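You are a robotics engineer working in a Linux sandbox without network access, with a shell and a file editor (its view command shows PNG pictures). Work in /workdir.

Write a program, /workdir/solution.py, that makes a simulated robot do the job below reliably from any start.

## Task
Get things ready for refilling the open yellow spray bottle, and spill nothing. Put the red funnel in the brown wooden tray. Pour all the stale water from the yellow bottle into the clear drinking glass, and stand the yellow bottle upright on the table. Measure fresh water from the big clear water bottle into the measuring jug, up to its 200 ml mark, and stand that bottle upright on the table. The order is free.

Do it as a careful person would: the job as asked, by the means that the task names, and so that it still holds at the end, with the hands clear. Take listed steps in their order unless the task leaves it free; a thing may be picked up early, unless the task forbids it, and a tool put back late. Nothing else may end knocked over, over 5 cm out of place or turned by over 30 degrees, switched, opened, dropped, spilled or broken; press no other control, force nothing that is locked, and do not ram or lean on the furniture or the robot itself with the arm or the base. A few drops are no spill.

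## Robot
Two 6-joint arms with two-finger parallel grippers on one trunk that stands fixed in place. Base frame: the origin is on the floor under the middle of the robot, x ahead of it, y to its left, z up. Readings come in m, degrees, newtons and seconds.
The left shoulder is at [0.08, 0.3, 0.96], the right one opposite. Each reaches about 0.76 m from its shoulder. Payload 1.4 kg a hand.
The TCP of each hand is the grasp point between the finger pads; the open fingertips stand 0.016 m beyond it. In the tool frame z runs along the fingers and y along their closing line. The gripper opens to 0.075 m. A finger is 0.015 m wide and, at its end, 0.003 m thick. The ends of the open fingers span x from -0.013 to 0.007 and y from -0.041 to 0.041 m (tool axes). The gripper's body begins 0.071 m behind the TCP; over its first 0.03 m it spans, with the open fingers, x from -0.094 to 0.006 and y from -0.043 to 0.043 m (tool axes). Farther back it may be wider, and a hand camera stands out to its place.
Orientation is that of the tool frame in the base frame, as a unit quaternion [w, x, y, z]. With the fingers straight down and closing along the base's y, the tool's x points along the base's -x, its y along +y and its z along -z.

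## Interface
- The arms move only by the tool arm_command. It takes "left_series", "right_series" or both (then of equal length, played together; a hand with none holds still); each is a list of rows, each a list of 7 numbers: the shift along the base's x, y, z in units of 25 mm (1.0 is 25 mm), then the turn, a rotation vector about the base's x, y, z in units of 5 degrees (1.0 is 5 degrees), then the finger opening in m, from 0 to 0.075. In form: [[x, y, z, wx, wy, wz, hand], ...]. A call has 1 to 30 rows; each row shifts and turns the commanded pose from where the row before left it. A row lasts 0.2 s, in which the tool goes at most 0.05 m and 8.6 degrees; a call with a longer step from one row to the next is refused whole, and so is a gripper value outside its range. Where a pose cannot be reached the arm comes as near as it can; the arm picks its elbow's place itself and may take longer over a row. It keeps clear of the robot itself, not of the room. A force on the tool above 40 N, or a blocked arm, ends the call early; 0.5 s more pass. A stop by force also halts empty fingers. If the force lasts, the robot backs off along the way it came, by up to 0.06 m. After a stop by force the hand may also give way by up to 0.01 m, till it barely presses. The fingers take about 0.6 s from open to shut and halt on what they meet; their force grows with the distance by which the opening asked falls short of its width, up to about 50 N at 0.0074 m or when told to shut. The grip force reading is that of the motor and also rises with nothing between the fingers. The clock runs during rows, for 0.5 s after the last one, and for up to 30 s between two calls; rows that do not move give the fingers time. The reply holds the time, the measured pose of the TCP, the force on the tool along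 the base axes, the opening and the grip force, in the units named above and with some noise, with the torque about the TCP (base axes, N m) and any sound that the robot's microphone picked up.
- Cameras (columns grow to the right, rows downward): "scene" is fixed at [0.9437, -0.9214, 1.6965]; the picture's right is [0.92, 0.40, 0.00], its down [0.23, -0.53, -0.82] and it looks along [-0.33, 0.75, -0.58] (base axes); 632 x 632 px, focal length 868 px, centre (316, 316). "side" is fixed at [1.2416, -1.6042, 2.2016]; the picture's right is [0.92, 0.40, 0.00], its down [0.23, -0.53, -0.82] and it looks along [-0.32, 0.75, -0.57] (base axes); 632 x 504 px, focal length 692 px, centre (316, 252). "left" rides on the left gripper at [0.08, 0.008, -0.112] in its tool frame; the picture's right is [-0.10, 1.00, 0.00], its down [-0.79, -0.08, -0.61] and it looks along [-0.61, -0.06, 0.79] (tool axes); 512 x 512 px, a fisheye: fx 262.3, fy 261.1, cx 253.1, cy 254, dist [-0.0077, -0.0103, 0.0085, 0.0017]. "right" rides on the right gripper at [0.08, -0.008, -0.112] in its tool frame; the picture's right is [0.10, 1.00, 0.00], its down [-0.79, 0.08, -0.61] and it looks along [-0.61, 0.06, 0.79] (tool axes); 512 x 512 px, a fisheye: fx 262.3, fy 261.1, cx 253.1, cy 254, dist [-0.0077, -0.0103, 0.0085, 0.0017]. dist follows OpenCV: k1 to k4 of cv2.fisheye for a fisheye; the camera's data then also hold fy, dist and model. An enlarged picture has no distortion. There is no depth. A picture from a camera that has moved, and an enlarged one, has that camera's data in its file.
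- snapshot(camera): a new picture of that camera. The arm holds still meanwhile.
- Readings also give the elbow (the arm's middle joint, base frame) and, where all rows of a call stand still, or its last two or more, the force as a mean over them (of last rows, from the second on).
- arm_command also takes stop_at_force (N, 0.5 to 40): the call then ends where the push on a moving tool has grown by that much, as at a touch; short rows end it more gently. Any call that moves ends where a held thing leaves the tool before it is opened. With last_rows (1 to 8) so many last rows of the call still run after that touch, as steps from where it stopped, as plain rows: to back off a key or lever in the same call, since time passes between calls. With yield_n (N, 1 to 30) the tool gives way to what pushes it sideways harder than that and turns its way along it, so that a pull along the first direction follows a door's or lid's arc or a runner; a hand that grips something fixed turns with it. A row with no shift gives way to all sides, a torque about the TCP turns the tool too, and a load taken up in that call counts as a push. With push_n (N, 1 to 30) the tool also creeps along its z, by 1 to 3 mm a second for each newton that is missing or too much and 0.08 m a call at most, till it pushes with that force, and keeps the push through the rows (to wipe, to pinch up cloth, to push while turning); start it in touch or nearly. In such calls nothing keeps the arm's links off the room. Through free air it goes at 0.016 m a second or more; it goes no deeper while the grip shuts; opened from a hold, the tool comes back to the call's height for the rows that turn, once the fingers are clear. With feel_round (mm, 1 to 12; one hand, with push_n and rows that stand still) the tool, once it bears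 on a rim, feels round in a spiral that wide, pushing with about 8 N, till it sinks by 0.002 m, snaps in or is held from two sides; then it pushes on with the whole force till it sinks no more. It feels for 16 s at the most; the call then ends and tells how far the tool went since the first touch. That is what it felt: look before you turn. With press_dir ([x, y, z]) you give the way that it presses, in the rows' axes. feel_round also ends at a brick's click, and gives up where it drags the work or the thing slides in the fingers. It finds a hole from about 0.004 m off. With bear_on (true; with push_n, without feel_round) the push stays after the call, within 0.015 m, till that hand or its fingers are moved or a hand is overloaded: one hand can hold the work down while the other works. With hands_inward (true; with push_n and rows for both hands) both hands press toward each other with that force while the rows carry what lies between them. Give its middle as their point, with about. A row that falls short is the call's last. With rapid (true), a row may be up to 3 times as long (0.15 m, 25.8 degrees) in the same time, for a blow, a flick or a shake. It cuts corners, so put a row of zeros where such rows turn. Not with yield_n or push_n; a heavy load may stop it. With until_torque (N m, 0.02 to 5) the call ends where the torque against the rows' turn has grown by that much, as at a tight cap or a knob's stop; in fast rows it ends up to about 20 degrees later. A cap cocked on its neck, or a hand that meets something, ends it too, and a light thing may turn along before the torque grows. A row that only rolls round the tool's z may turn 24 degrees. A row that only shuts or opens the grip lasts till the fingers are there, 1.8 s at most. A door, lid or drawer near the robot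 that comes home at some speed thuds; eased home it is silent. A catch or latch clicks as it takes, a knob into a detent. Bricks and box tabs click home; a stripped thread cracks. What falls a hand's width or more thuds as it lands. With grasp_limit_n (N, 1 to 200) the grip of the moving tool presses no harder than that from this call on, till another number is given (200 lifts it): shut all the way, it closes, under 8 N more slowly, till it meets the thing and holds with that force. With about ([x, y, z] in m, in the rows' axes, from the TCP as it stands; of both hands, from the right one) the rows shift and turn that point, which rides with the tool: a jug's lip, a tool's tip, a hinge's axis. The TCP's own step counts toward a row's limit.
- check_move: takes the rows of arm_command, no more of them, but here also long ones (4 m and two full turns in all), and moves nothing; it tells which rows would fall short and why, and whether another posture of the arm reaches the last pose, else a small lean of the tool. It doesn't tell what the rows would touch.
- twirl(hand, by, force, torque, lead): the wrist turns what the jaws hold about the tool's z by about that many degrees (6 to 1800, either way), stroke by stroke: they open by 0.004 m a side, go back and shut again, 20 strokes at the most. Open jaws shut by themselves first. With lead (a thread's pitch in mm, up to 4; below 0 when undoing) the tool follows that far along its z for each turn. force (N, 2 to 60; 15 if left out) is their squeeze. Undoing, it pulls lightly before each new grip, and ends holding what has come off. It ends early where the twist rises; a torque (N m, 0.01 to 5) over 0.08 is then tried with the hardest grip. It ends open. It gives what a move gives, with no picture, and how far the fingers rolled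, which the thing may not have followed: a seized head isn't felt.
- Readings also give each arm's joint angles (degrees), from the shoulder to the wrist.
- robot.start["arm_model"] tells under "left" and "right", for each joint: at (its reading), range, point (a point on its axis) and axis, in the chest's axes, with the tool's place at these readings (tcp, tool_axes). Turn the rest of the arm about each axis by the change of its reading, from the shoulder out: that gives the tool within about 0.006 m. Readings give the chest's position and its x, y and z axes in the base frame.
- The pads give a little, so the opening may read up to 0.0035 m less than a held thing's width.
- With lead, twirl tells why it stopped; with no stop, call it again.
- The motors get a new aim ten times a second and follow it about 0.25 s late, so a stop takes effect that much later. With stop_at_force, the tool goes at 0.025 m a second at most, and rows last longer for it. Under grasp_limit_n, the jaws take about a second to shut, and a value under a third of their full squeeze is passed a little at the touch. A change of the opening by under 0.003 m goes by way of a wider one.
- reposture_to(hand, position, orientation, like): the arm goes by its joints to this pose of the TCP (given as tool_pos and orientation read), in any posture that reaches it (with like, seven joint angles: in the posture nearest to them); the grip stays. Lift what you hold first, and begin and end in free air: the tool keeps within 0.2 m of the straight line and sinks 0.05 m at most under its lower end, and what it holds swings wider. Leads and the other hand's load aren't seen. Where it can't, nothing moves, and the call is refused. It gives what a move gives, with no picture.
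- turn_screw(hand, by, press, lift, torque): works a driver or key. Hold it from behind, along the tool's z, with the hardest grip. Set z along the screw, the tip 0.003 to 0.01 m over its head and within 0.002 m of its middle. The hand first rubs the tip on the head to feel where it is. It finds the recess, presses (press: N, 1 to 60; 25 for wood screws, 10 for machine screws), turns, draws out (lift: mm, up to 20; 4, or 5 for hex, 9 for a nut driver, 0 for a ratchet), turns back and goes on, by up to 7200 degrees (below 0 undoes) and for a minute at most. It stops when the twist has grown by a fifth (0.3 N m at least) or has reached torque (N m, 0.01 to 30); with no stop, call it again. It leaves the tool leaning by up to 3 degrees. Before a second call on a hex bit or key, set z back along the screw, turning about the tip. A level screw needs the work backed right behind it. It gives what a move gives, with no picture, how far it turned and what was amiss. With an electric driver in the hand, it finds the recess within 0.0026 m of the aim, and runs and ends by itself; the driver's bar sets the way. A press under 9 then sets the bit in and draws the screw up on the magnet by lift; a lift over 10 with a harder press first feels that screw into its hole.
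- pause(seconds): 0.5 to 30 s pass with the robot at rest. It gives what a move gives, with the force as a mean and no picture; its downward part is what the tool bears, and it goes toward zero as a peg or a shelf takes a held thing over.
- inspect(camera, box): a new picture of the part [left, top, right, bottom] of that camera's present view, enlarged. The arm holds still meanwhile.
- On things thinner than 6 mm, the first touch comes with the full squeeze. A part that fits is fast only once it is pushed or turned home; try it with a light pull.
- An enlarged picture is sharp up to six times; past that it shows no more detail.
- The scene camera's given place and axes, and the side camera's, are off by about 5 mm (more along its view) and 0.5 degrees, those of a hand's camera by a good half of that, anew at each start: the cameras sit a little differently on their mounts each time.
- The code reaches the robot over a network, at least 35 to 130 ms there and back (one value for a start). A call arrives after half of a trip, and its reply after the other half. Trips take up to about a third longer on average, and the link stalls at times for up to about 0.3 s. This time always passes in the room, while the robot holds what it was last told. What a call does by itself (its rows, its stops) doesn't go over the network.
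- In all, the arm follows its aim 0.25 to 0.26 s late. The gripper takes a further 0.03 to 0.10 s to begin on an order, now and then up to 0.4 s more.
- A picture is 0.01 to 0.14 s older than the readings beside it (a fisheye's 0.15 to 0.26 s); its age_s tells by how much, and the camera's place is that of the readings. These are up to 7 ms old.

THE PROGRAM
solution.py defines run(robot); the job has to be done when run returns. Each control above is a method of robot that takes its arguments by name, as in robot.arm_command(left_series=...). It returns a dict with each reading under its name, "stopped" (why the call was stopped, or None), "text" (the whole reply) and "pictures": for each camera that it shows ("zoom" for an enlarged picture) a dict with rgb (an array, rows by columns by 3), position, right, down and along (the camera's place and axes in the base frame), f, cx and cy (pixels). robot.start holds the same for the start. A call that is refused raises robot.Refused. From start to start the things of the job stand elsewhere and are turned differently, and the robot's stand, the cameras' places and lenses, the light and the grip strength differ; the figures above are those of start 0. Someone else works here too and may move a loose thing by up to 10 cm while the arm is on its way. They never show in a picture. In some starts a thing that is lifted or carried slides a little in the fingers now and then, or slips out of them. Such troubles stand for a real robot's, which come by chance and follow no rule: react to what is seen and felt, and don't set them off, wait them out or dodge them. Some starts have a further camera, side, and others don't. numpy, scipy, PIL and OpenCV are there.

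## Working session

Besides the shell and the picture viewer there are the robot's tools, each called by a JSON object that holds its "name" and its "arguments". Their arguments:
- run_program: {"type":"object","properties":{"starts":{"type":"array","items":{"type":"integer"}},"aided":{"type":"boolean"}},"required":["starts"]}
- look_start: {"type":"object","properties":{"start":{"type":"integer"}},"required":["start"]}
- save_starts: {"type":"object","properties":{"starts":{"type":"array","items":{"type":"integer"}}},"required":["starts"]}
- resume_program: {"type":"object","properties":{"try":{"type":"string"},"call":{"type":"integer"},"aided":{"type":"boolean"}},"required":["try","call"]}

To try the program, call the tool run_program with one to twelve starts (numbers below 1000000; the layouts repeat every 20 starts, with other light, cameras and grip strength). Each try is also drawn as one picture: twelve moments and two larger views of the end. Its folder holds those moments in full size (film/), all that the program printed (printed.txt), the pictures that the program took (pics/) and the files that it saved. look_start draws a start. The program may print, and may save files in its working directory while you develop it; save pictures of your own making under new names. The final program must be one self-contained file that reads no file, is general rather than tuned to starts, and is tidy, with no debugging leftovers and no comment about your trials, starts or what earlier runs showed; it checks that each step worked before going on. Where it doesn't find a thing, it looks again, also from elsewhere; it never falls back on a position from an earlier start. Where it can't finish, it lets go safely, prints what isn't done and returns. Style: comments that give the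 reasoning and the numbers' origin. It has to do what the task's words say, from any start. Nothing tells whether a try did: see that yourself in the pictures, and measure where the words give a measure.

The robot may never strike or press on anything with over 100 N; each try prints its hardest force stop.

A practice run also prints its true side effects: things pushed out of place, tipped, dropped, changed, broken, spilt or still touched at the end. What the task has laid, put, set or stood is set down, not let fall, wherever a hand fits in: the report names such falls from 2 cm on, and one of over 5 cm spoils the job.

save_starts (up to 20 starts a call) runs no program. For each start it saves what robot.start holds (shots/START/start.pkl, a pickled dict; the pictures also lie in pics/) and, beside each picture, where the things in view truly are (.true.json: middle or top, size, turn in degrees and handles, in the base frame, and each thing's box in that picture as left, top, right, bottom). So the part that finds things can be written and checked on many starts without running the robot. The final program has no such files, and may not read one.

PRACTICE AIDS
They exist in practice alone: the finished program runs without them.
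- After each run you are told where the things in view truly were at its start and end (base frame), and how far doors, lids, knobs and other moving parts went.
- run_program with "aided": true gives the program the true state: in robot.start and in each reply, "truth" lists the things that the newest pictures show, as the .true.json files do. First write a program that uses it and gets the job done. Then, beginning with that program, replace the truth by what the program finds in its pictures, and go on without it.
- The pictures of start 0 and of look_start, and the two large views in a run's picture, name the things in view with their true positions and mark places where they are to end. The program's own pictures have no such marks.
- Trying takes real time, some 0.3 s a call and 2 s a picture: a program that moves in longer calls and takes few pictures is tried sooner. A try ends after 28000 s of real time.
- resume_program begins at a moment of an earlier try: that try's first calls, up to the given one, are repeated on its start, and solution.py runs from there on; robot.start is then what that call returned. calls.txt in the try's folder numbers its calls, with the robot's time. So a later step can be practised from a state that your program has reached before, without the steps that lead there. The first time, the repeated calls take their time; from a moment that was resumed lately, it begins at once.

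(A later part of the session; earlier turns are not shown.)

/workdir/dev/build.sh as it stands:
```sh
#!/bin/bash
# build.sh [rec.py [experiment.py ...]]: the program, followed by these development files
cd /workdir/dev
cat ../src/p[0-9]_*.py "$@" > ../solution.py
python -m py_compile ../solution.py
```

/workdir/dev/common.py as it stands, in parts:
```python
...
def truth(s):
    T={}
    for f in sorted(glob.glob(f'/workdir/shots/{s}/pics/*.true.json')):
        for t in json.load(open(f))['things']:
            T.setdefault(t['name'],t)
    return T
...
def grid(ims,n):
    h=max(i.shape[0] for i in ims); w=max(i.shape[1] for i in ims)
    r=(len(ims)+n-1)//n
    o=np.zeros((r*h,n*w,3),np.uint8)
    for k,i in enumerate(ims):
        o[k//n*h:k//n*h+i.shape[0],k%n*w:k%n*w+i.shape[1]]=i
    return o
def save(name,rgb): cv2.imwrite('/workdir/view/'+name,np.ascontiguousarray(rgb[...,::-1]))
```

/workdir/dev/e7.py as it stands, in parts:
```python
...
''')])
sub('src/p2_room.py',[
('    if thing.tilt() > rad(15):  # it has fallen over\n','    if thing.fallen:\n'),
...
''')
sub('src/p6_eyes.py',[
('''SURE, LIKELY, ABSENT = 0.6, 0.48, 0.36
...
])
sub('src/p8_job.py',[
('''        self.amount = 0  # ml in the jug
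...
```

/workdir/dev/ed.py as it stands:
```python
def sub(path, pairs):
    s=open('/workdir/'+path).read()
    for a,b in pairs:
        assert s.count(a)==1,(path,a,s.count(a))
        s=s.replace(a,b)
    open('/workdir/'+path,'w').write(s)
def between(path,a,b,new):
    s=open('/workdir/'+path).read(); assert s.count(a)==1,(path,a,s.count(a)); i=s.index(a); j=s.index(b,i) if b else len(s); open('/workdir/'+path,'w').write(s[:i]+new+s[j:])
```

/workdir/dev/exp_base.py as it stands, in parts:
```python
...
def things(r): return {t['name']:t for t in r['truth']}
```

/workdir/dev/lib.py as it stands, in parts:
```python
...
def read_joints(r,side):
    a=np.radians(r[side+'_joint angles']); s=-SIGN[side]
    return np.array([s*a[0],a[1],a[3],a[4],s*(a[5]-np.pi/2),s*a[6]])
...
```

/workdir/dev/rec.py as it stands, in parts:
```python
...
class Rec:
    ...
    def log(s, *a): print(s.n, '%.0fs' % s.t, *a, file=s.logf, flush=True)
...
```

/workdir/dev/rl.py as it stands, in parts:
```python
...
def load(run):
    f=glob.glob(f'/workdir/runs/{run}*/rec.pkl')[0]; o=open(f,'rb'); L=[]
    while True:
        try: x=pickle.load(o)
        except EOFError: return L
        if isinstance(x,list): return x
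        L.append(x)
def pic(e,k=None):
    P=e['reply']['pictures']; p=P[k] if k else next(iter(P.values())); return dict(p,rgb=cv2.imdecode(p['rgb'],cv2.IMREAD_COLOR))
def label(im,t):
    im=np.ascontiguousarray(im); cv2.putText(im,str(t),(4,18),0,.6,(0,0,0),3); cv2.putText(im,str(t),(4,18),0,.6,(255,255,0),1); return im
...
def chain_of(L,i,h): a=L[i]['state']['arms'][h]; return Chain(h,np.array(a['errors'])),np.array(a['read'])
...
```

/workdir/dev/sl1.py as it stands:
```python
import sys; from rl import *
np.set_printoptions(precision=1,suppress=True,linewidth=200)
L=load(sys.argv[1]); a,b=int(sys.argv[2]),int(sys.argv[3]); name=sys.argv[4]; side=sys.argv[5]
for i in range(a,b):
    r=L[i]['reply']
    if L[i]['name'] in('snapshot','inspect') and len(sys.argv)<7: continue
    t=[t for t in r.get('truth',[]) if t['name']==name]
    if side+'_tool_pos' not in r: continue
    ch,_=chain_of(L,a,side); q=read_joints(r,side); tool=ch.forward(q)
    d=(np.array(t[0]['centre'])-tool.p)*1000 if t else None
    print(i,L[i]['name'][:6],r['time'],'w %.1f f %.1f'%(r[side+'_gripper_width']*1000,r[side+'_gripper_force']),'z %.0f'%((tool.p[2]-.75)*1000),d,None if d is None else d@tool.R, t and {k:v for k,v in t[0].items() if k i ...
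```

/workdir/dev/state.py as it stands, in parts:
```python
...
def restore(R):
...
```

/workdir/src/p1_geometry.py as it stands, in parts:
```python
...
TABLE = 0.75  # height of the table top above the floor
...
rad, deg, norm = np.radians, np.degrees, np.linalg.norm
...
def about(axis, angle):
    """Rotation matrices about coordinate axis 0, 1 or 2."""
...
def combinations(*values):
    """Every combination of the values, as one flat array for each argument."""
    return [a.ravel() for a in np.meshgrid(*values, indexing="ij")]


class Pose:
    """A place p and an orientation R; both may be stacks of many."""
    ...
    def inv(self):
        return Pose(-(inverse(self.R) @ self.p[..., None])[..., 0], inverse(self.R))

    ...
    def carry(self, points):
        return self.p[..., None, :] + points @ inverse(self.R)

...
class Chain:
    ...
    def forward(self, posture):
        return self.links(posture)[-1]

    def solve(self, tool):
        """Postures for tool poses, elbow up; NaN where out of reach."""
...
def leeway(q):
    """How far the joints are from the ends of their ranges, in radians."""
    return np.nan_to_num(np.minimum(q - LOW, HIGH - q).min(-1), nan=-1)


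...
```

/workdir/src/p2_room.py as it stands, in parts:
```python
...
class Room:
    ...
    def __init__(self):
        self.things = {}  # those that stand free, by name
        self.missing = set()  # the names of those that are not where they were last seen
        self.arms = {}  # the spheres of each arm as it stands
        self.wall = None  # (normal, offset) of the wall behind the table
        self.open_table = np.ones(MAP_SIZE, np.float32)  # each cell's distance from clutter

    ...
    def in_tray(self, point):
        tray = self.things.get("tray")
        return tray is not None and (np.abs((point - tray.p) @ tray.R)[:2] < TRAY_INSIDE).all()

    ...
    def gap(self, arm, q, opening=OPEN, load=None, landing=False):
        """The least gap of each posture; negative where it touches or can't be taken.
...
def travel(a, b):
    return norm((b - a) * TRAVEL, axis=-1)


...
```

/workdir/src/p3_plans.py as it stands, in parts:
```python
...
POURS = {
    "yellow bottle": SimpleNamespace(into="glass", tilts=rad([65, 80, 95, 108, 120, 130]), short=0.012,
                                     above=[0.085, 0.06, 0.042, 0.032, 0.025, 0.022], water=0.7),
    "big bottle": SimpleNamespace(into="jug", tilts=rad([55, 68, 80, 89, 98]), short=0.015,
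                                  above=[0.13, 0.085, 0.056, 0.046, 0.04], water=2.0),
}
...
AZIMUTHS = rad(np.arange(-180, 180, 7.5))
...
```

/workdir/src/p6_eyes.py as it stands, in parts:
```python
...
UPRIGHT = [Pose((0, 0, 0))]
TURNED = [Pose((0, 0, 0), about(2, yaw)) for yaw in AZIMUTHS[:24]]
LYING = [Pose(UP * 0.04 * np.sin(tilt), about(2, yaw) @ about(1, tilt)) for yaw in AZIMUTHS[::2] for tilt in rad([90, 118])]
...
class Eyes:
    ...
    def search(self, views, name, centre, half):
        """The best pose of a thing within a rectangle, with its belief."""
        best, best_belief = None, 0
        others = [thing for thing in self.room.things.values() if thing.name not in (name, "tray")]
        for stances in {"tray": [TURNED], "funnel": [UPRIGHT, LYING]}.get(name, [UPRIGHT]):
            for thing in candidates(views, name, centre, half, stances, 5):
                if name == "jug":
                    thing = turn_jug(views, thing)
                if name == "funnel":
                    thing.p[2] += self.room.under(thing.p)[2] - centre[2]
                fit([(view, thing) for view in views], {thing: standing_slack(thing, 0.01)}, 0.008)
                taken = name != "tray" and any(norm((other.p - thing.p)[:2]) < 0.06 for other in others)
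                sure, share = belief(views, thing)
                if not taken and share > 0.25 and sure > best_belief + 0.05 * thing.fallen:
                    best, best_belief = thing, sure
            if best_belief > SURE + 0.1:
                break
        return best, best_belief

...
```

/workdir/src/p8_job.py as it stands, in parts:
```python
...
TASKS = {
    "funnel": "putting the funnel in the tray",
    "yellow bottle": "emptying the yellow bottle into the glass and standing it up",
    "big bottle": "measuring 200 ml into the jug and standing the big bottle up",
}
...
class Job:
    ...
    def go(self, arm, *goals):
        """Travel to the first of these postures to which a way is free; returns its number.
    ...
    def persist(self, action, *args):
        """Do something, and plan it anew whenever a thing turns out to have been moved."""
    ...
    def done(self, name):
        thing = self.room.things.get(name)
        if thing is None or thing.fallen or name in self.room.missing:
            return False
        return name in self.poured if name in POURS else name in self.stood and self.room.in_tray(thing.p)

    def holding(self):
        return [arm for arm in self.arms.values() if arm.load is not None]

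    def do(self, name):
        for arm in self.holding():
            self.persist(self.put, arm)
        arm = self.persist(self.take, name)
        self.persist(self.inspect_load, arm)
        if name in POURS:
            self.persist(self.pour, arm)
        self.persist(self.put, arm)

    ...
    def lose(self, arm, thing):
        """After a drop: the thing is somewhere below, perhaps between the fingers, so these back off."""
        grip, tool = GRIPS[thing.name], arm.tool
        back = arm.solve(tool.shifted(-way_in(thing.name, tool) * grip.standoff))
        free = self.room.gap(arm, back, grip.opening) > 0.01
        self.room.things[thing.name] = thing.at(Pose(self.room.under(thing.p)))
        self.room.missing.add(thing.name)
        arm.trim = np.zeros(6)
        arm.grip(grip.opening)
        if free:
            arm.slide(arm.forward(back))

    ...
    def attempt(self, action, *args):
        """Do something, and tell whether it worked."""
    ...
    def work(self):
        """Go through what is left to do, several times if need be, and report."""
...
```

```bash
cd /workdir; grep -vE "hand [lr] ok|search" runs/$(ls runs | tail -1)/log.txt | cut -c1-150 | head -50
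```

```text
0 52s == put l fun wall 84
0 52s    way l 5 goal [-17  59  49  33  10   7] gap 35
1 55s !! arrive the funnel slides in the fingers 
1 55s == clear_hands  wall 95
1 55s == put l fun wall 95
1 55s    way l 2 goal [-41  19 113  60  43 103] gap 35
9 60s      load 0.89 d [ 0.2  0.8 -6.5] tilt 0.5 > 0.8 w 0.0119
18 70s      lowered: foot -1.9 tilt 0.7
28 79s    err {'yel': [2, -1, 0], 'big': [0, 0, 0], 'jug': [1, 0, 0], 'gla': [1, -1, 0], 'tra': [1, -3, 0], 'fun': [1, -1, 0]} 
28 79s    way l 3 goal [ 12 -36  98  67   5  45] gap 71
36 89s == take funnel wall 188
36 89s    way l 3 goal [-34  23 111  63  40 112] gap 37
59 117s    taken left 0.0139 39.5 tilt 1.2
62 117s      load 0.86 d [ 0.1  1.2 -1.3] tilt 1.2 > 1.6 w 0.0139
62 117s == put l fun wall 256
62 117s    way l 4 goal [-18  69  29  42  -1  -4] gap 54
73 132s STOPPED stopped in row 5 (left hand): the held thing left the tool; the commanded pose is now the measured one
74 134s    regain
75 135s !! arrive the funnel has slipped out of the fingers 
79 141s == clear_hands  wall 309
79 141s    way l 2 goal [ 12 -36  98  67   5  45] gap 71
86 149s    way l 2 goal [ 12 -36  98  67   5  45] gap 71
92 150s == clear_hands  wall 336
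93 150s == take funnel wall 337
93 150s    way l 2 goal [-23  48  80   7 -17 -17] gap 38
120 178s    taken left 0.0148 36.1 tilt 2.5
123 178s      load 0.86 d [ 2.4 -1.5  0.7] tilt 2.5 > 3.9 w 0.0148
123 178s == put l fun wall 400
123 178s    way l 2 goal [-21  57  58  17 -16 -15] gap 54
127 180s      load 0.86 d [-0.4 -0.1  0.5] tilt 1.2 > 1.1 w 0.0148
138 191s      lowered: foot 10.9 tilt 0.6
150 203s    err {'yel': [2, -1, 0], 'big': [0, 0, 0], 'jug': [1, 0, 0], 'gla': [1, -1, 0], 'tra': [1, -3, 0], 'fun': [2, -3, 0]} 
150 203s == clear_hands  wall 448
150 203s    way l 2 goal [ 12 -36  98  67   5  45] gap 71
158 212s end wall 462 cpu 18
```

```bash
cd /workdir/dev; export OMP_NUM_THREADS=1; python sl1.py 019_start36 56 80 funnel left | cut -c1-130; python - <<'EOF'
from rl import *
L=load('019_start36'); print(L[73]['reply']['text'][:260]); print([t for t in L[91]['reply'].get('truth',[])+L[89]['reply'].get('truth',[]) if t['name']=='funnel'][:1])
EOF
grep -ih "thud\|sound\|heard" ../runs/019_start36/log.txt | head -3; grep search ../runs/019_start36/log.txt | grep fun | cut -c1-100 | head
```

```text
56 arm_co 111.0 w 49.9 f 0.1 z 54 [ -3.7  -7.3 -22.3] [ 8.7  3.6 21.8] {'yaw': -91.0, 'tilt': 0} 2
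57 arm_co 113.8 w 13.9 f 38.8 z 55 [ -0.3  -3.2 -23.3] [13.7  2.4 18.9] {'yaw': -88.0, 'tilt': 0} 5
58 arm_co 115.2 w 13.9 f 39.6 z 69 [ -0.1  -3.4 -25. ] [14.8  3.  20.3] {'yaw': -88.0, 'tilt': 1} 4
59 arm_co 116.8 w 13.9 f 39.5 z 113 [ -0.3  -4.8 -24.3] [13.3  4.1 20.4] {'yaw': -88.0, 'tilt': 2} 5
63 arm_co 121.8 w 13.9 f 38.9 z 201 [  4.8   0.5 -24.7] [14.1  2.6 20.6] {'yaw': -49.0, 'tilt': 12} 14
65 arm_co 124.3 w 13.9 f 39.0 z 219 [  5.8   5.2 -26.3] [16.7  2.4 21.6] {'yaw': -25.0, 'tilt': 16} 9
67 arm_co 126.7 w 13.9 f 39.0 z 214 [  4.    6.7 -28.2] [19.4  1.4 21.8] {'yaw': 1.0, 'tilt': 14} 9
71 arm_co 129.7 w 13.9 f 38.7 z 204 [  2.9   4.7 -31.2] [22.8  1.4 21.9] {'yaw': 28.0, 'tilt': 9} 10
73 arm_co 132.3 w 0.0 f 6.9 z 130 [ -3.3   7.8 -89.2] [64.6  7.3 61.8] {'yaw': 34.0, 'tilt': 0} 5
74 pause 133.9 w 0.0 f 6.4 z 129 [ -3.2   7.8 -88.1] [63.6  7.4 61.2] {'yaw': 34.0, 'tilt': 0} 0
75 repost 134.7 w 0.0 f 6.7 z 129 [ -3.2   7.8 -88.1] [63.6  7.4 61.2] {'yaw': 34.0, 'tilt': 0} 0
76 arm_co 136.6 w 50.5 f 0.1 z 130 [ -3.3   7.8 -88.8] [64.2  7.4 61.5] {'yaw': 34.0, 'tilt': 0} 5
77 arm_co 138.4 w 50.5 f 0.1 z 136 [  9.7   3.7 -95.1] [57.4  6.6 76.2] {'yaw': 34.0, 'tilt': 0} 6
78 arm_co 139.9 w 50.5 f 0.0 z 155 [  23.9   -0.1 -114.4] [60.2  6.8 99.9] {'yaw': 34.0, 'tilt': 0} 5
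79 arm_co 141.1 w 50.5 f 0.0 z 175 [  34.5   -2.5 -133.9] [ 66.7   7.4 120.9] {'yaw': 34.0, 'tilt': 0} 3
time: 132.3
left_tool_pos: [0.6698, 0.1007, 0.8681]
left_orientation: [0.343, 0.108, 0.931, -0.059]
left_ft_force: [-0.5, 0.3, 0.8]
left_wrist_torque: [0.02, -0.02, -0.01]
left_gripper_width: 0.0
left_gripper_force: 6.9
left_joint angles: [18.1, 69.5, 0.0, 28.
[{'name': 'funnel', 'centre': [0.668, 0.105, 0.791], 'size': [0.091, 0.08, 0.064], 'yaw': 34.0, 'tilt': 0, 'foot_top_z': [0.759, 0.822]}]
90 150s      search fun 3 old 0.70/1.0 new 0.87 [115.  71.   9.]
```

```bash
cd /workdir/dev; export OMP_NUM_THREADS=1; python - <<'EOF'
from ed import *
sub('src/p8_job.py',[('''        if thing is None or thing.fallen or name in self.room.missing:
            return False
        return name in self.poured if name in POURS else name in self.stood and self.room.in_tray(thing.p)
''','''        if name not in self.stood or name in self.room.missing or thing.fallen:
            return False
        return name in self.poured if name in POURS else self.room.in_tray(thing.p)
'''),
('''        if name in POURS:
            self.persist(self.pour, arm)
''','''        if name in POURS and name not in self.poured:
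            self.persist(self.pour, arm)
'''),
('''        self.room.missing.add(thing.name)
        arm.trim''','''        self.room.missing.add(thing.name)
        self.room.dropped.add(thing.name)
        arm.trim''')])
sub('src/p2_room.py',[('''        self.arms = {}  #''','''        self.dropped = set()  # and of those that have been dropped
        self.arms = {}  #''')])
sub('src/p6_eyes.py',[('''        for stances in {"tray": [TURNED], "funnel": [UPRIGHT, LYING]}.get(name, [UPRIGHT]):
''','''        may_lie = name == "funnel" and name in self.room.dropped
        for stances in [TURNED if name == "tray" else UPRIGHT] + [LYING] * may_lie:
''')])
EOF
cat > x8.py <<'EOF'

def exp(R):
    j=restore(R); a=j.holding()[0]; del TASKS['yellow bottle'],TASKS['big bottle']; a.firm=None
    held=a.held; best=None
    for az in AZIMUTHS:
      for sp in AZIMUTHS:
        for dx in (0.03,0.06):
          P=Pose([held.p[0]+dx,held.p[1]+.03,TABLE+.055],about(2,az)@about(1,rad(100))@about(2,sp)); q=a.solve(P@a.load.inv())
          if leeway(q)>.05:
            j.room.arms={}; g=j.room.gap(a,q,.05,a.load,landing=True)
            if g>.012 and (best is None or travel(q,a.posture)<travel(best,a.posture)): best=q
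    R.log('lay',best); j.go(a,best); t=a.held; a.load=None; a.weight=0; j.lose(a,t); j.attempt(j.clear_hands)
    R.log('truth',R.truth['funnel'], j.room.things['funnel'].p, j.room.things['funnel'].R[:,2])
    j.work()
EOF
./build.sh rec.py state.py x8.py
```

```text
(no output)
```

{"name": "resume_program", "arguments": {"try": "018_start36", "call": 46, "aided": true}}

```text
start 36: the program ran to its end; ended at 51 s after 0 calls; force stops 0; side effects: funnel is still touched; picture: runs/020_start36/film.png
truly, at the start (base frame, m): funnel middle [0.23, 0.039, 0.782], turned -94.0 degrees; tray top [0.68, 0.04, 0.759], turned -90.0 degrees; yellow spray bottle middle [0.491, 0.29, 0.827], turned 2.0 degrees; tumbler middle [0.281, 0.204, 0.796], turned 127.0 degrees; pine table top [0.528, 0.25, 0.75], turned -90.0 degrees; big water bottle middle [0.318, -0.132, 0.908], turned 177.0 degrees; measuring jug middle [0.465, -0.002, 0.822], turned -109.0 degrees; sponge middle [0.51, 0.45, 0.766]; paper towel middle [0.579, -0.349, 0.757], its own corners [[0.492, -0.284, 0.754], [0.491, -0.286, 0.755], [0.685, -0.329, 0.757], [0.685, -0.328, 0.756]], 54% lying open; paper towel middle [0.578, -0.347, 0.755], its own corners [[0.491, -0.283, 0.752], [0.491, -0.283, 0.753], [0.684, -0.326, 0.755], [0.684, -0.326, 0.755]], 54% lying open; paper towel middle [0.586, -0.333, 0.751], its own corners [[0.526, -0.271, 0.75], [0.526, -0.271, 0.751], [0.67, -0.311, 0.751], [0.67, -0.311, 0.75]], 54% lying open; paper towel middle [0.587, -0.335, 0.752], its own corners [[0.525, -0.273, 0.752], [0.525, -0.274, 0.752], [0.672, -0.313, 0.752], [0.672, -0.313, 0.751]], 55% lying open; paper towel middle [0.592, -0.346, 0.754], its own corners [[0.518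, -0.28, 0.754], [0.518, -0.28, 0.755], [0.69, -0.327, 0.754], [0.69, -0.327, 0.753]], 54% lying open; paper towel middle [0.594, -0.344, 0.753], its own corners [[0.522, -0.275, 0.753], [0.522, -0.275, 0.753], [0.692, -0.33, 0.751], [0.692, -0.329, 0.75]], 54% lying open; teaspoon middle [0.505, 0.59, 0.757], turned -82.0 degrees; hand mirror middle [0.64, 0.53, 0.756], turned -86.0 degrees
truly, at the end (base frame, m): funnel middle [0.235, 0.043, 0.841], turned -94.0 degrees; tray top [0.68, 0.04, 0.759], turned -90.0 degrees; yellow spray bottle middle [0.491, 0.29, 0.827], turned 2.0 degrees; tumbler middle [0.281, 0.204, 0.796], turned 127.0 degrees; pine table top [0.528, 0.25, 0.75], turned -90.0 degrees; big water bottle middle [0.318, -0.132, 0.908], turned 177.0 degrees; measuring jug middle [0.418, -0.068, 0.822], turned -110.0 degrees
Traceback (most recent call last):
  File "solution.py", line 1979, in run
    try: (exp if 'exp' in globals() else _run)(R)
         ~~~~~~~~~~~~~~~~~~~~~~~~~~~~~~~~~~~~~^^^
  File "solution.py", line 2007, in exp
    R.log('lay',best); j.go(a,best); t=a.held; a.load=None; a.weight=0; j.lose(a,t); j.attempt(j.clear_hands)
                       ~~~~^^^^^^^^
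  File "solution.py", line 1572, in go
    path = self.way(arm, goal)
  File "solution.py", line 1938, in g
    try: r = f(self, *a, **k)
             ~^^^^^^^^^^^^^^^
  File "solution.py", line 1564, in way
    return route(self.room, arm, arm.posture, goal, max(arm.width, arm.opening), arm.load, most_tilt)
  File "solution.py", line 518, in route
    ends = room.gap(arm, [start, goal], opening, load)
  File "solution.py", line 463, in gap
    q = np.asarray(q)
ValueError: setting an array element with a sequence. The requested array has an inhomogeneous shape after 1 dimensions. The detected shape was (2,) + inhomogeneous part.
```

```bash
cd /workdir; grep -vE "hand [lr] ok|search" runs/$(ls runs | tail -1)/log.txt | cut -c1-220 | head -50
```

```text
0 52s lay None
0 52s !! way setting an array element with a sequence. The requested array has an inhomogeneous shape after 1 dimensions. The detected shape was (2,) + inhomogeneous part. Traceback (most recent call last):
  File "solution.py", line 1938, in g
    try: r = f(self, *a, **k)
             ~^^^^^^^^^^^^^^^
  File "solution.py", line 1564, in way
    return route(self.room, arm, arm.posture, goal, max(arm.width, arm.opening), arm.load, most_tilt)
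  File "solution.py", line 518, in route
    ends = room.gap(arm, [start, goal], opening, load)
  File "solution.py", line 463, in gap
    q = np.asarray(q)
ValueError: setting an array element with a sequence. The requested array has an inhomogeneous shape after 1 dimensions. The detected shape was (2,) + inhomogeneous part.

0 52s end wall 4 cpu 1
```

```bash
cd /workdir/dev; export OMP_NUM_THREADS=1; cat > x8.py <<'EOF'

def exp(R):
    j=restore(R); a=j.holding()[0]; del TASKS['yellow bottle'],TASKS['big bottle']; a.firm=None
    az,sp,x,y,z=combinations(AZIMUTHS[::2],AZIMUTHS[::2],(.28,.33,.38,.43),(.06,.1),(.055,.075))
    P=Pose(np.c_[x,y,TABLE+z],about(2,az)@about(1,rad(95))@about(2,sp)); q=a.solve(P@a.load.inv())
    g=j.room.gap(a,q,.05,a.load,landing=True); k=np.flatnonzero((g>.012)&(leeway(q)>.05)); k=k[np.argsort(z[k]*20+travel(q[k],a.posture))]
    R.log('lay',len(k),x[k[0]],y[k[0]],z[k[0]]); j.go(a,*q[k[:4]]); t=a.held; a.load=None; a.weight=0; j.lose(a,t); j.attempt(j.clear_hands)
    R.log('truth',R.truth['funnel'], j.room.things['funnel'].p*1000, j.room.things['funnel'].R[:,2]*100)
    j.work()
EOF
./build.sh rec.py state.py x8.py
```

```text
(no output)
```

{"name": "resume_program", "arguments": {"try": "018_start36", "call": 46, "aided": true}}

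```text
start 36: the program ran to its end; ended at 404 s after 320 calls; force stops 4, the hardest at 40 N; side effects: none; picture: runs/021_start36/film.png
truly, at the start (base frame, m): funnel middle [0.23, 0.039, 0.782], turned -94.0 degrees; tray top [0.68, 0.04, 0.759], turned -90.0 degrees; yellow spray bottle middle [0.491, 0.29, 0.827], turned 2.0 degrees; tumbler middle [0.281, 0.204, 0.796], turned 127.0 degrees; pine table top [0.528, 0.25, 0.75], turned -90.0 degrees; big water bottle middle [0.318, -0.132, 0.908], turned 177.0 degrees; measuring jug middle [0.465, -0.002, 0.822], turned -109.0 degrees; sponge middle [0.51, 0.45, 0.766]; paper towel middle [0.579, -0.349, 0.757], its own corners [[0.492, -0.284, 0.754], [0.491, -0.286, 0.755], [0.685, -0.329, 0.757], [0.685, -0.328, 0.756]], 54% lying open; paper towel middle [0.578, -0.347, 0.755], its own corners [[0.491, -0.283, 0.752], [0.491, -0.283, 0.753], [0.684, -0.326, 0.755], [0.684, -0.326, 0.755]], 54% lying open; paper towel middle [0.586, -0.333, 0.751], its own corners [[0.526, -0.271, 0.75], [0.526, -0.271, 0.751], [0.67, -0.311, 0.751], [0.67, -0.311, 0.75]], 54% lying open; paper towel middle [0.587, -0.335, 0.752], its own corners [[0.525, -0.273, 0.752], [0.525, -0.274, 0.752], [0.672, -0.313, 0.752], [0.672, -0.313, 0.751]], 55% lying open; paper towel middle [0.592, -0.346, 0.754], its own corners [[0.518, -0.28, 0.754], [0.518, -0.28, 0.755], [0.69, -0.327, 0.754], [0.69, -0.327, 0.753]], 54% lying open; paper towel middle [0.594, -0.344, 0.753], its own corners [[0.522, -0.275, 0.753], [0.522, -0.275, 0.753], [0.692, -0.33, 0.751], [0.692, -0.329, 0.75]], 54% lying open; teaspoon middle [0.505, 0.59, 0.757], turned -82.0 degrees; hand mirror middle [0.64, 0.53, 0.756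], turned -86.0 degrees
truly, at the end (base frame, m): funnel middle [0.665, 0.096, 0.791], turned 147.0 degrees; tray top [0.68, 0.04, 0.759], turned -90.0 degrees; yellow spray bottle middle [0.491, 0.29, 0.827], turned 2.0 degrees; tumbler middle [0.281, 0.204, 0.796], turned 127.0 degrees; pine table top [0.528, 0.25, 0.75], turned -90.0 degrees; big water bottle middle [0.318, -0.132, 0.908], turned 177.0 degrees; measuring jug middle [0.418, -0.068, 0.822], turned -110.0 degrees
truly, parts that move: blue sprayer trigger turns from 0 (shut) to 24 (open) degrees: -0 at the start, -0 to -0 on the way, -0 at the end; blue sprayer nozzle turns from 0 (shut) to 180 (open) degrees: 180 at the start, 180 to 180 on the way, 180 at the end; yellow sprayer trigger turns from 0 (shut) to 24 (open) degrees: -0 at the start, -0 to -0 on the way, -0 at the end
Trouble: the left arm was stopped: stopped in row 1 (left hand): the force on the tool passed its limit at 40 N (the readings are from after the stop); the commanded pose is now the measured one.
Planning anew: the funnel did not stay in place.
Trouble: the left arm was stopped: stopped in row 1 (left hand): the force on the tool passed its limit at 40 N (the readings are from after the stop); the commanded pose is now the measured one.
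Planning anew: the funnel did not stay in place.
Trouble: the left arm was stopped: stopped in row 1 (left hand): the force on the tool passed its limit at 40 N (the readings are from after the stop); the commanded pose is now the measured one.
Done: putting the funnel in the tray.
The jug holds about 0 ml.
```

```bash
cd /workdir; grep -vE "hand [lr] ok|search" runs/$(ls runs | tail -1)/log.txt | cut -c1-220 | head -40
```

```text
0 52s lay 25 0.43 0.1 0.055
0 52s    way l 4 goal [-58  41 124  11 -52 113] gap 12
12 68s == clear_hands  wall 46
12 68s    way l 5 goal [ 12 -36  98  67   5  45] gap 71
26 81s    way l 2 goal [ 12 -36  98  67   5  45] gap 71
32 82s truth {'name': 'funnel', 'centre': [0.376, 0.121, 0.769], 'size': [0.091, 0.08, 0.064], 'yaw': -75.0, 'tilt': 119, 'foot_top_z': [0.71, 0.829]} [402.6 127.6 785.9] [-86.3 -10.5 -49.4]
32 82s == take funnel wall 136
32 82s    way l 3 goal [-59  38 109  51 -34 100] gap 15
60 136s STOPPED stopped in row 1 (left hand): the force on the tool passed its limit at 40 N (the readings are from after the stop); the commanded pose is now the measured one
60 136s    regain
61 137s STOPPED stopped (left hand): the force on the tool passed its limit at 40 N (the readings are from after the stop); the commanded pose is now the measured one
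61 137s !! arrive the left arm was stopped: stopped in row 1 (left hand): the force on the tool passed its limit at 40 N (the readings are from after the stop); the commanded pose is now the measured one 
65 142s == clear_hands  wall 213
65 142s    way l 3 goal [ 12 -36  98  67   5  45] gap 71
74 150s !! review the funnel did not stay in place 
74 150s    way l 2 goal [ 12 -36  98  67   5  45] gap 71
83 164s == clear_hands  wall 268
84 164s == take funnel wall 269
84 164s    way l 2 goal [-51  28 114  37 -40 -62] gap 8
110 192s STOPPED stopped in row 1 (left hand): the force on the tool passed its limit at 40 N (the readings are from after the stop); the commanded pose is now the measured one
110 192s    regain
111 193s !! arrive the left arm was stopped: stopped in row 1 (left hand): the force on the tool passed its limit at 40 N (the readings are from after the stop); the commanded pose is now the measured one 
116 199s == clear_hands  wall 344
116 199s    way l 2 goal [ 12 -36  98  67   5  45] gap 71
125 207s !! review the funnel did not stay in place 
125 207s    way l 2 goal [ 12 -36  98  67   5  45] gap 71
131 218s == clear_hands  wall 387
132 218s == take funnel wall 388
132 218s    way l 2 goal [-47  17 142 -10 -38 -37] gap 10
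158 244s STOPPED stopped in row 1 (left hand): the force on the tool passed its limit at 40 N (the readings are from after the stop); the commanded pose is now the measured one
158 244s    regain
159 245s !! arrive the left arm was stopped: stopped in row 1 (left hand): the force on the tool passed its limit at 40 N (the readings are from after the stop); the commanded pose is now the measured one 
164 252s == clear_hands  wall 457
164 252s    way l 2 goal [ 12 -36  98  67   5  45] gap 71
172 260s == clear_hands  wall 473
173 260s == take funnel wall 474
173 260s    way l 2 goal [-42  18 129  10 -29 -38] gap 24
202 290s    taken left 0.0125 36.0 tilt 116.3
205 290s      load 0.28 d [0. 0. 0.] tilt 116.4 > 116.4 w 0.0125
205 290s == put l fun wall 547
```

```bash
cd /workdir/dev; export OMP_NUM_THREADS=1; grep -vE "hand [lr] ok|search" ../runs/021_start36/log.txt | cut -c1-120 | tail -n +41 | head -20; python - <<'EOF'
from rl import *
np.set_printoptions(precision=1,suppress=True,linewidth=200)
L=load('021_start36')
for rng in (range(50,62),range(104,112),range(153,160),range(195,203)):
  for i in rng:
    r=L[i]['reply']
    if L[i]['name'] in('snapshot','inspect'): continue
    ch,_=chain_of(L,i,'left'); t=ch.forward(read_joints(r,'left')); w=r['left_gripper_width']
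    tips=t.carry(np.array([[x,y*(w/2+.002),.016] for x in(-.013,.007) for y in(-1,1)]))
    tr=[x for x in r.get('truth',[]) if x['name']=='funnel']
    print(i,L[i]['name'][:5],'w%.0f'%(w*1000),'F',r['left_ft_force'],'tips',(tips[:,2]-.75)*1000,'dip %.0f'%deg(np.arcsin(-t.R[2,2])),tr and (tr[0]['centre'],tr[0]['yaw'],tr[0]['tilt']))
  print()
ims=[]
for i in (57,58,107,108,155,156,197,198):
    if L[i]['name']=='snapshot':
        im=pic(L[i])['rgb'][::-1,::-1][110:370,130:390]; ims.append(label(cv2.resize(im,(300,300),interpolation=cv2.INTER_CUBIC),i))
save('a.png',grid(ims,4))
EOF
```

```text
205 290s    way l 4 goal [-49  33 123  10 -56 105] gap 26
219 306s      load 0.67 d [ -0.6   5.5 -24.1] tilt 20.8 > 22.7 w 0.0125
227 314s      lowered: foot 12.6 tilt 18.6
238 325s    err {'yel': [2, -1, 0], 'big': [0, 0, 0], 'jug': [1, 0, 0], 'gla': [1, -1, 0], 'tra': [1, -3, 0], 'fun': [1,
238 325s == clear_hands  wall 632
238 325s    way l 3 goal [ 12 -36  98  67   5  45] gap 71
249 337s == take funnel wall 654
249 337s    way l 3 goal [ -4  20 122  18  47  60] gap 38
273 366s    taken left 0.0148 35.4 tilt 1.2
277 366s      load 0.83 d [ 2.5 -0.1  0.3] tilt 1.2 > 1.7 w 0.0148
277 366s == put l fun wall 719
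277 366s    way l 4 goal [-20  57  59  16  -9 -10] gap 54
293 376s      load 0.85 d [-1.3 -1.1  0. ] tilt 0.6 > 1.4 w 0.0148
302 386s      lowered: foot 11.8 tilt 1.1
312 395s    err {'yel': [2, -1, 0], 'big': [0, 0, 0], 'jug': [1, 0, 0], 'gla': [1, -1, 0], 'tra': [1, -3, 0], 'fun': [1,
312 395s == clear_hands  wall 786
312 395s    way l 2 goal [ 12 -36  98  67   5  45] gap 72
320 404s end wall 800 cpu 77
50 arm_c w50 F [-1.7, -0.8, 1.8] tips [36.5 15.9 46.4 25.9] dip 51 ([0.376, 0.121, 0.769], -75.0, 119)
52 arm_c w50 F [-2.1, 1.6, 2.2] tips [34.6 13.5 44.5 23.4] dip 51 ([0.376, 0.121, 0.769], -75.0, 119)
53 arm_c w50 F [-1.2, 0.5, 1.7] tips [24.4  3.4 34.3 13.3] dip 51 ([0.376, 0.121, 0.769], -75.0, 119)
54 arm_c w50 F [-3.4, -3.7, 5.9] tips [18.2 -2.7 28.3  7.4] dip 50 ([0.376, 0.121, 0.769], -75.0, 119)
56 arm_c w50 F [-6.8, -4.4, 9.0] tips [17.9 -3.2 28.   7. ] dip 50 ([0.376, 0.121, 0.769], -75.0, 119)
57 arm_c w50 F [-7.8, -6.2, 10.2] tips [17.7 -3.3 27.9  6.9] dip 50 ([0.376, 0.121, 0.769], -75.0, 119)
58 arm_c w50 F [-11.1, -6.6, 13.0] tips [17.5 -3.5 27.6  6.6] dip 50 ([0.376, 0.121, 0.769], -75.0, 119)
59 arm_c w50 F [-12.0, -5.4, 14.5] tips [16.8 -4.2 26.9  5.9] dip 50 ([0.376, 0.121, 0.769], -75.0, 119)
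60 arm_c w33 F [-1.1, -0.3, 1.5] tips [12.7 -1.5 22.8  8.6] dip 51 ([0.383, 0.117, 0.769], -76.0, 119)
61 repos w35 F [0.7, -0.8, 0.4] tips [12.1 -2.5 22.2  7.7] dip 51 ([0.383, 0.117, 0.769], -76.0, 119)

104 arm_c w50 F [-2.6, -4.5, 9.1] tips [11.5 27.6 -0.4 15.6] dip 48 ([0.383, 0.117, 0.769], -76.0, 119)
106 arm_c w50 F [-7.6, -3.8, 13.8] tips [11.2 27.3 -0.7 15.4] dip 48 ([0.383, 0.117, 0.769], -76.0, 119)
107 arm_c w50 F [-9.4, -3.8, 17.6] tips [10.7 26.4 -1.1 14.5] dip 49 ([0.383, 0.117, 0.769], -76.0, 119)
108 arm_c w49 F [-12.6, -4.0, 22.4] tips [10.6 26.1 -1.2 14.3] dip 49 ([0.383, 0.117, 0.769], -76.0, 119)
109 arm_c w50 F [-13.8, -6.5, 24.9] tips [ 9.9 25.4 -1.8 13.6] dip 49 ([0.383, 0.117, 0.769], -76.0, 119)
110 arm_c w12 F [-0.1, 0.8, 1.7] tips [13.  16.4  0.3  3.7] dip 48 ([0.41, 0.112, 0.77], -64.0, 122)
111 repos w12 F [-6.3, 0.7, 16.9] tips [12.7 15.9 -0.5  2.8] dip 46 ([0.417, 0.117, 0.771], -62.0, 123)

154 arm_c w50 F [-13.0, 4.2, 14.4] tips [15.2 21.2 -0.1  5.9] dip 39 ([0.415, 0.117, 0.767], -64.0, 119)
155 arm_c w50 F [-13.6, 2.8, 14.6] tips [14.8 20.8 -0.6  5.5] dip 39 ([0.415, 0.117, 0.767], -64.0, 119)
156 arm_c w50 F [-15.5, 2.9, 17.5] tips [15.1 20.8 -0.2  5.4] dip 39 ([0.415, 0.117, 0.767], -64.0, 119)
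157 arm_c w50 F [-16.6, 0.5, 20.7] tips [14.9 20.5 -0.4  5.2] dip 39 ([0.415, 0.117, 0.767], -64.0, 119)
158 arm_c w34 F [1.4, -1.5, 0.0] tips [16.1 18.8  0.7  3.4] dip 39 ([0.416, 0.115, 0.767], -63.0, 119)
159 repos w35 F [-14.8, 1.6, 16.0] tips [15.2 18.5 -0.2  3.1] dip 39 ([0.416, 0.115, 0.767], -63.0, 119)

196 arm_c w50 F [-7.1, 3.0, 8.9] tips [11.4 17.9 -0.8  5.8] dip 52 ([0.416, 0.115, 0.767], -63.0, 119)
197 arm_c w50 F [-7.9, 1.5, 13.3] tips [11.5 17.9 -0.6  5.7] dip 52 ([0.416, 0.115, 0.767], -63.0, 119)
198 arm_c w50 F [-12.3, 2.7, 15.1] tips [11.2 17.6 -0.9  5.5] dip 52 ([0.416, 0.115, 0.767], -63.0, 119)
199 arm_c w50 F [-13.5, 2.9, 19.2] tips [10.9 17.1 -1.2  5. ] dip 52 ([0.416, 0.115, 0.767], -63.0, 119)
200 arm_c w12 F [-3.9, 0.3, 7.3] tips [12.6 13.9 -0.4  0.9] dip 49 ([0.441, 0.113, 0.768], -58.0, 121)
201 arm_c w12 F [-0.2, -0.8, -1.8] tips [13.4 15.1  0.8  2.5] dip 50 ([0.436, 0.122, 0.767], -58.0, 120)
202 arm_c w12 F [0.2, 0.2, -2.8] tips [61.2 63.4 49.1 51.3] dip 52 ([0.428, 0.128, 0.816], -58.0, 118)
Traceback (most recent call last):
  File "<stdin>", line 17, in <module>
  File "/workdir/dev/common.py", line 10, in grid
    h=max(i.shape[0] for i in ims); w=max(i.shape[1] for i in ims)
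ValueError: max() iterable argument is empty
```

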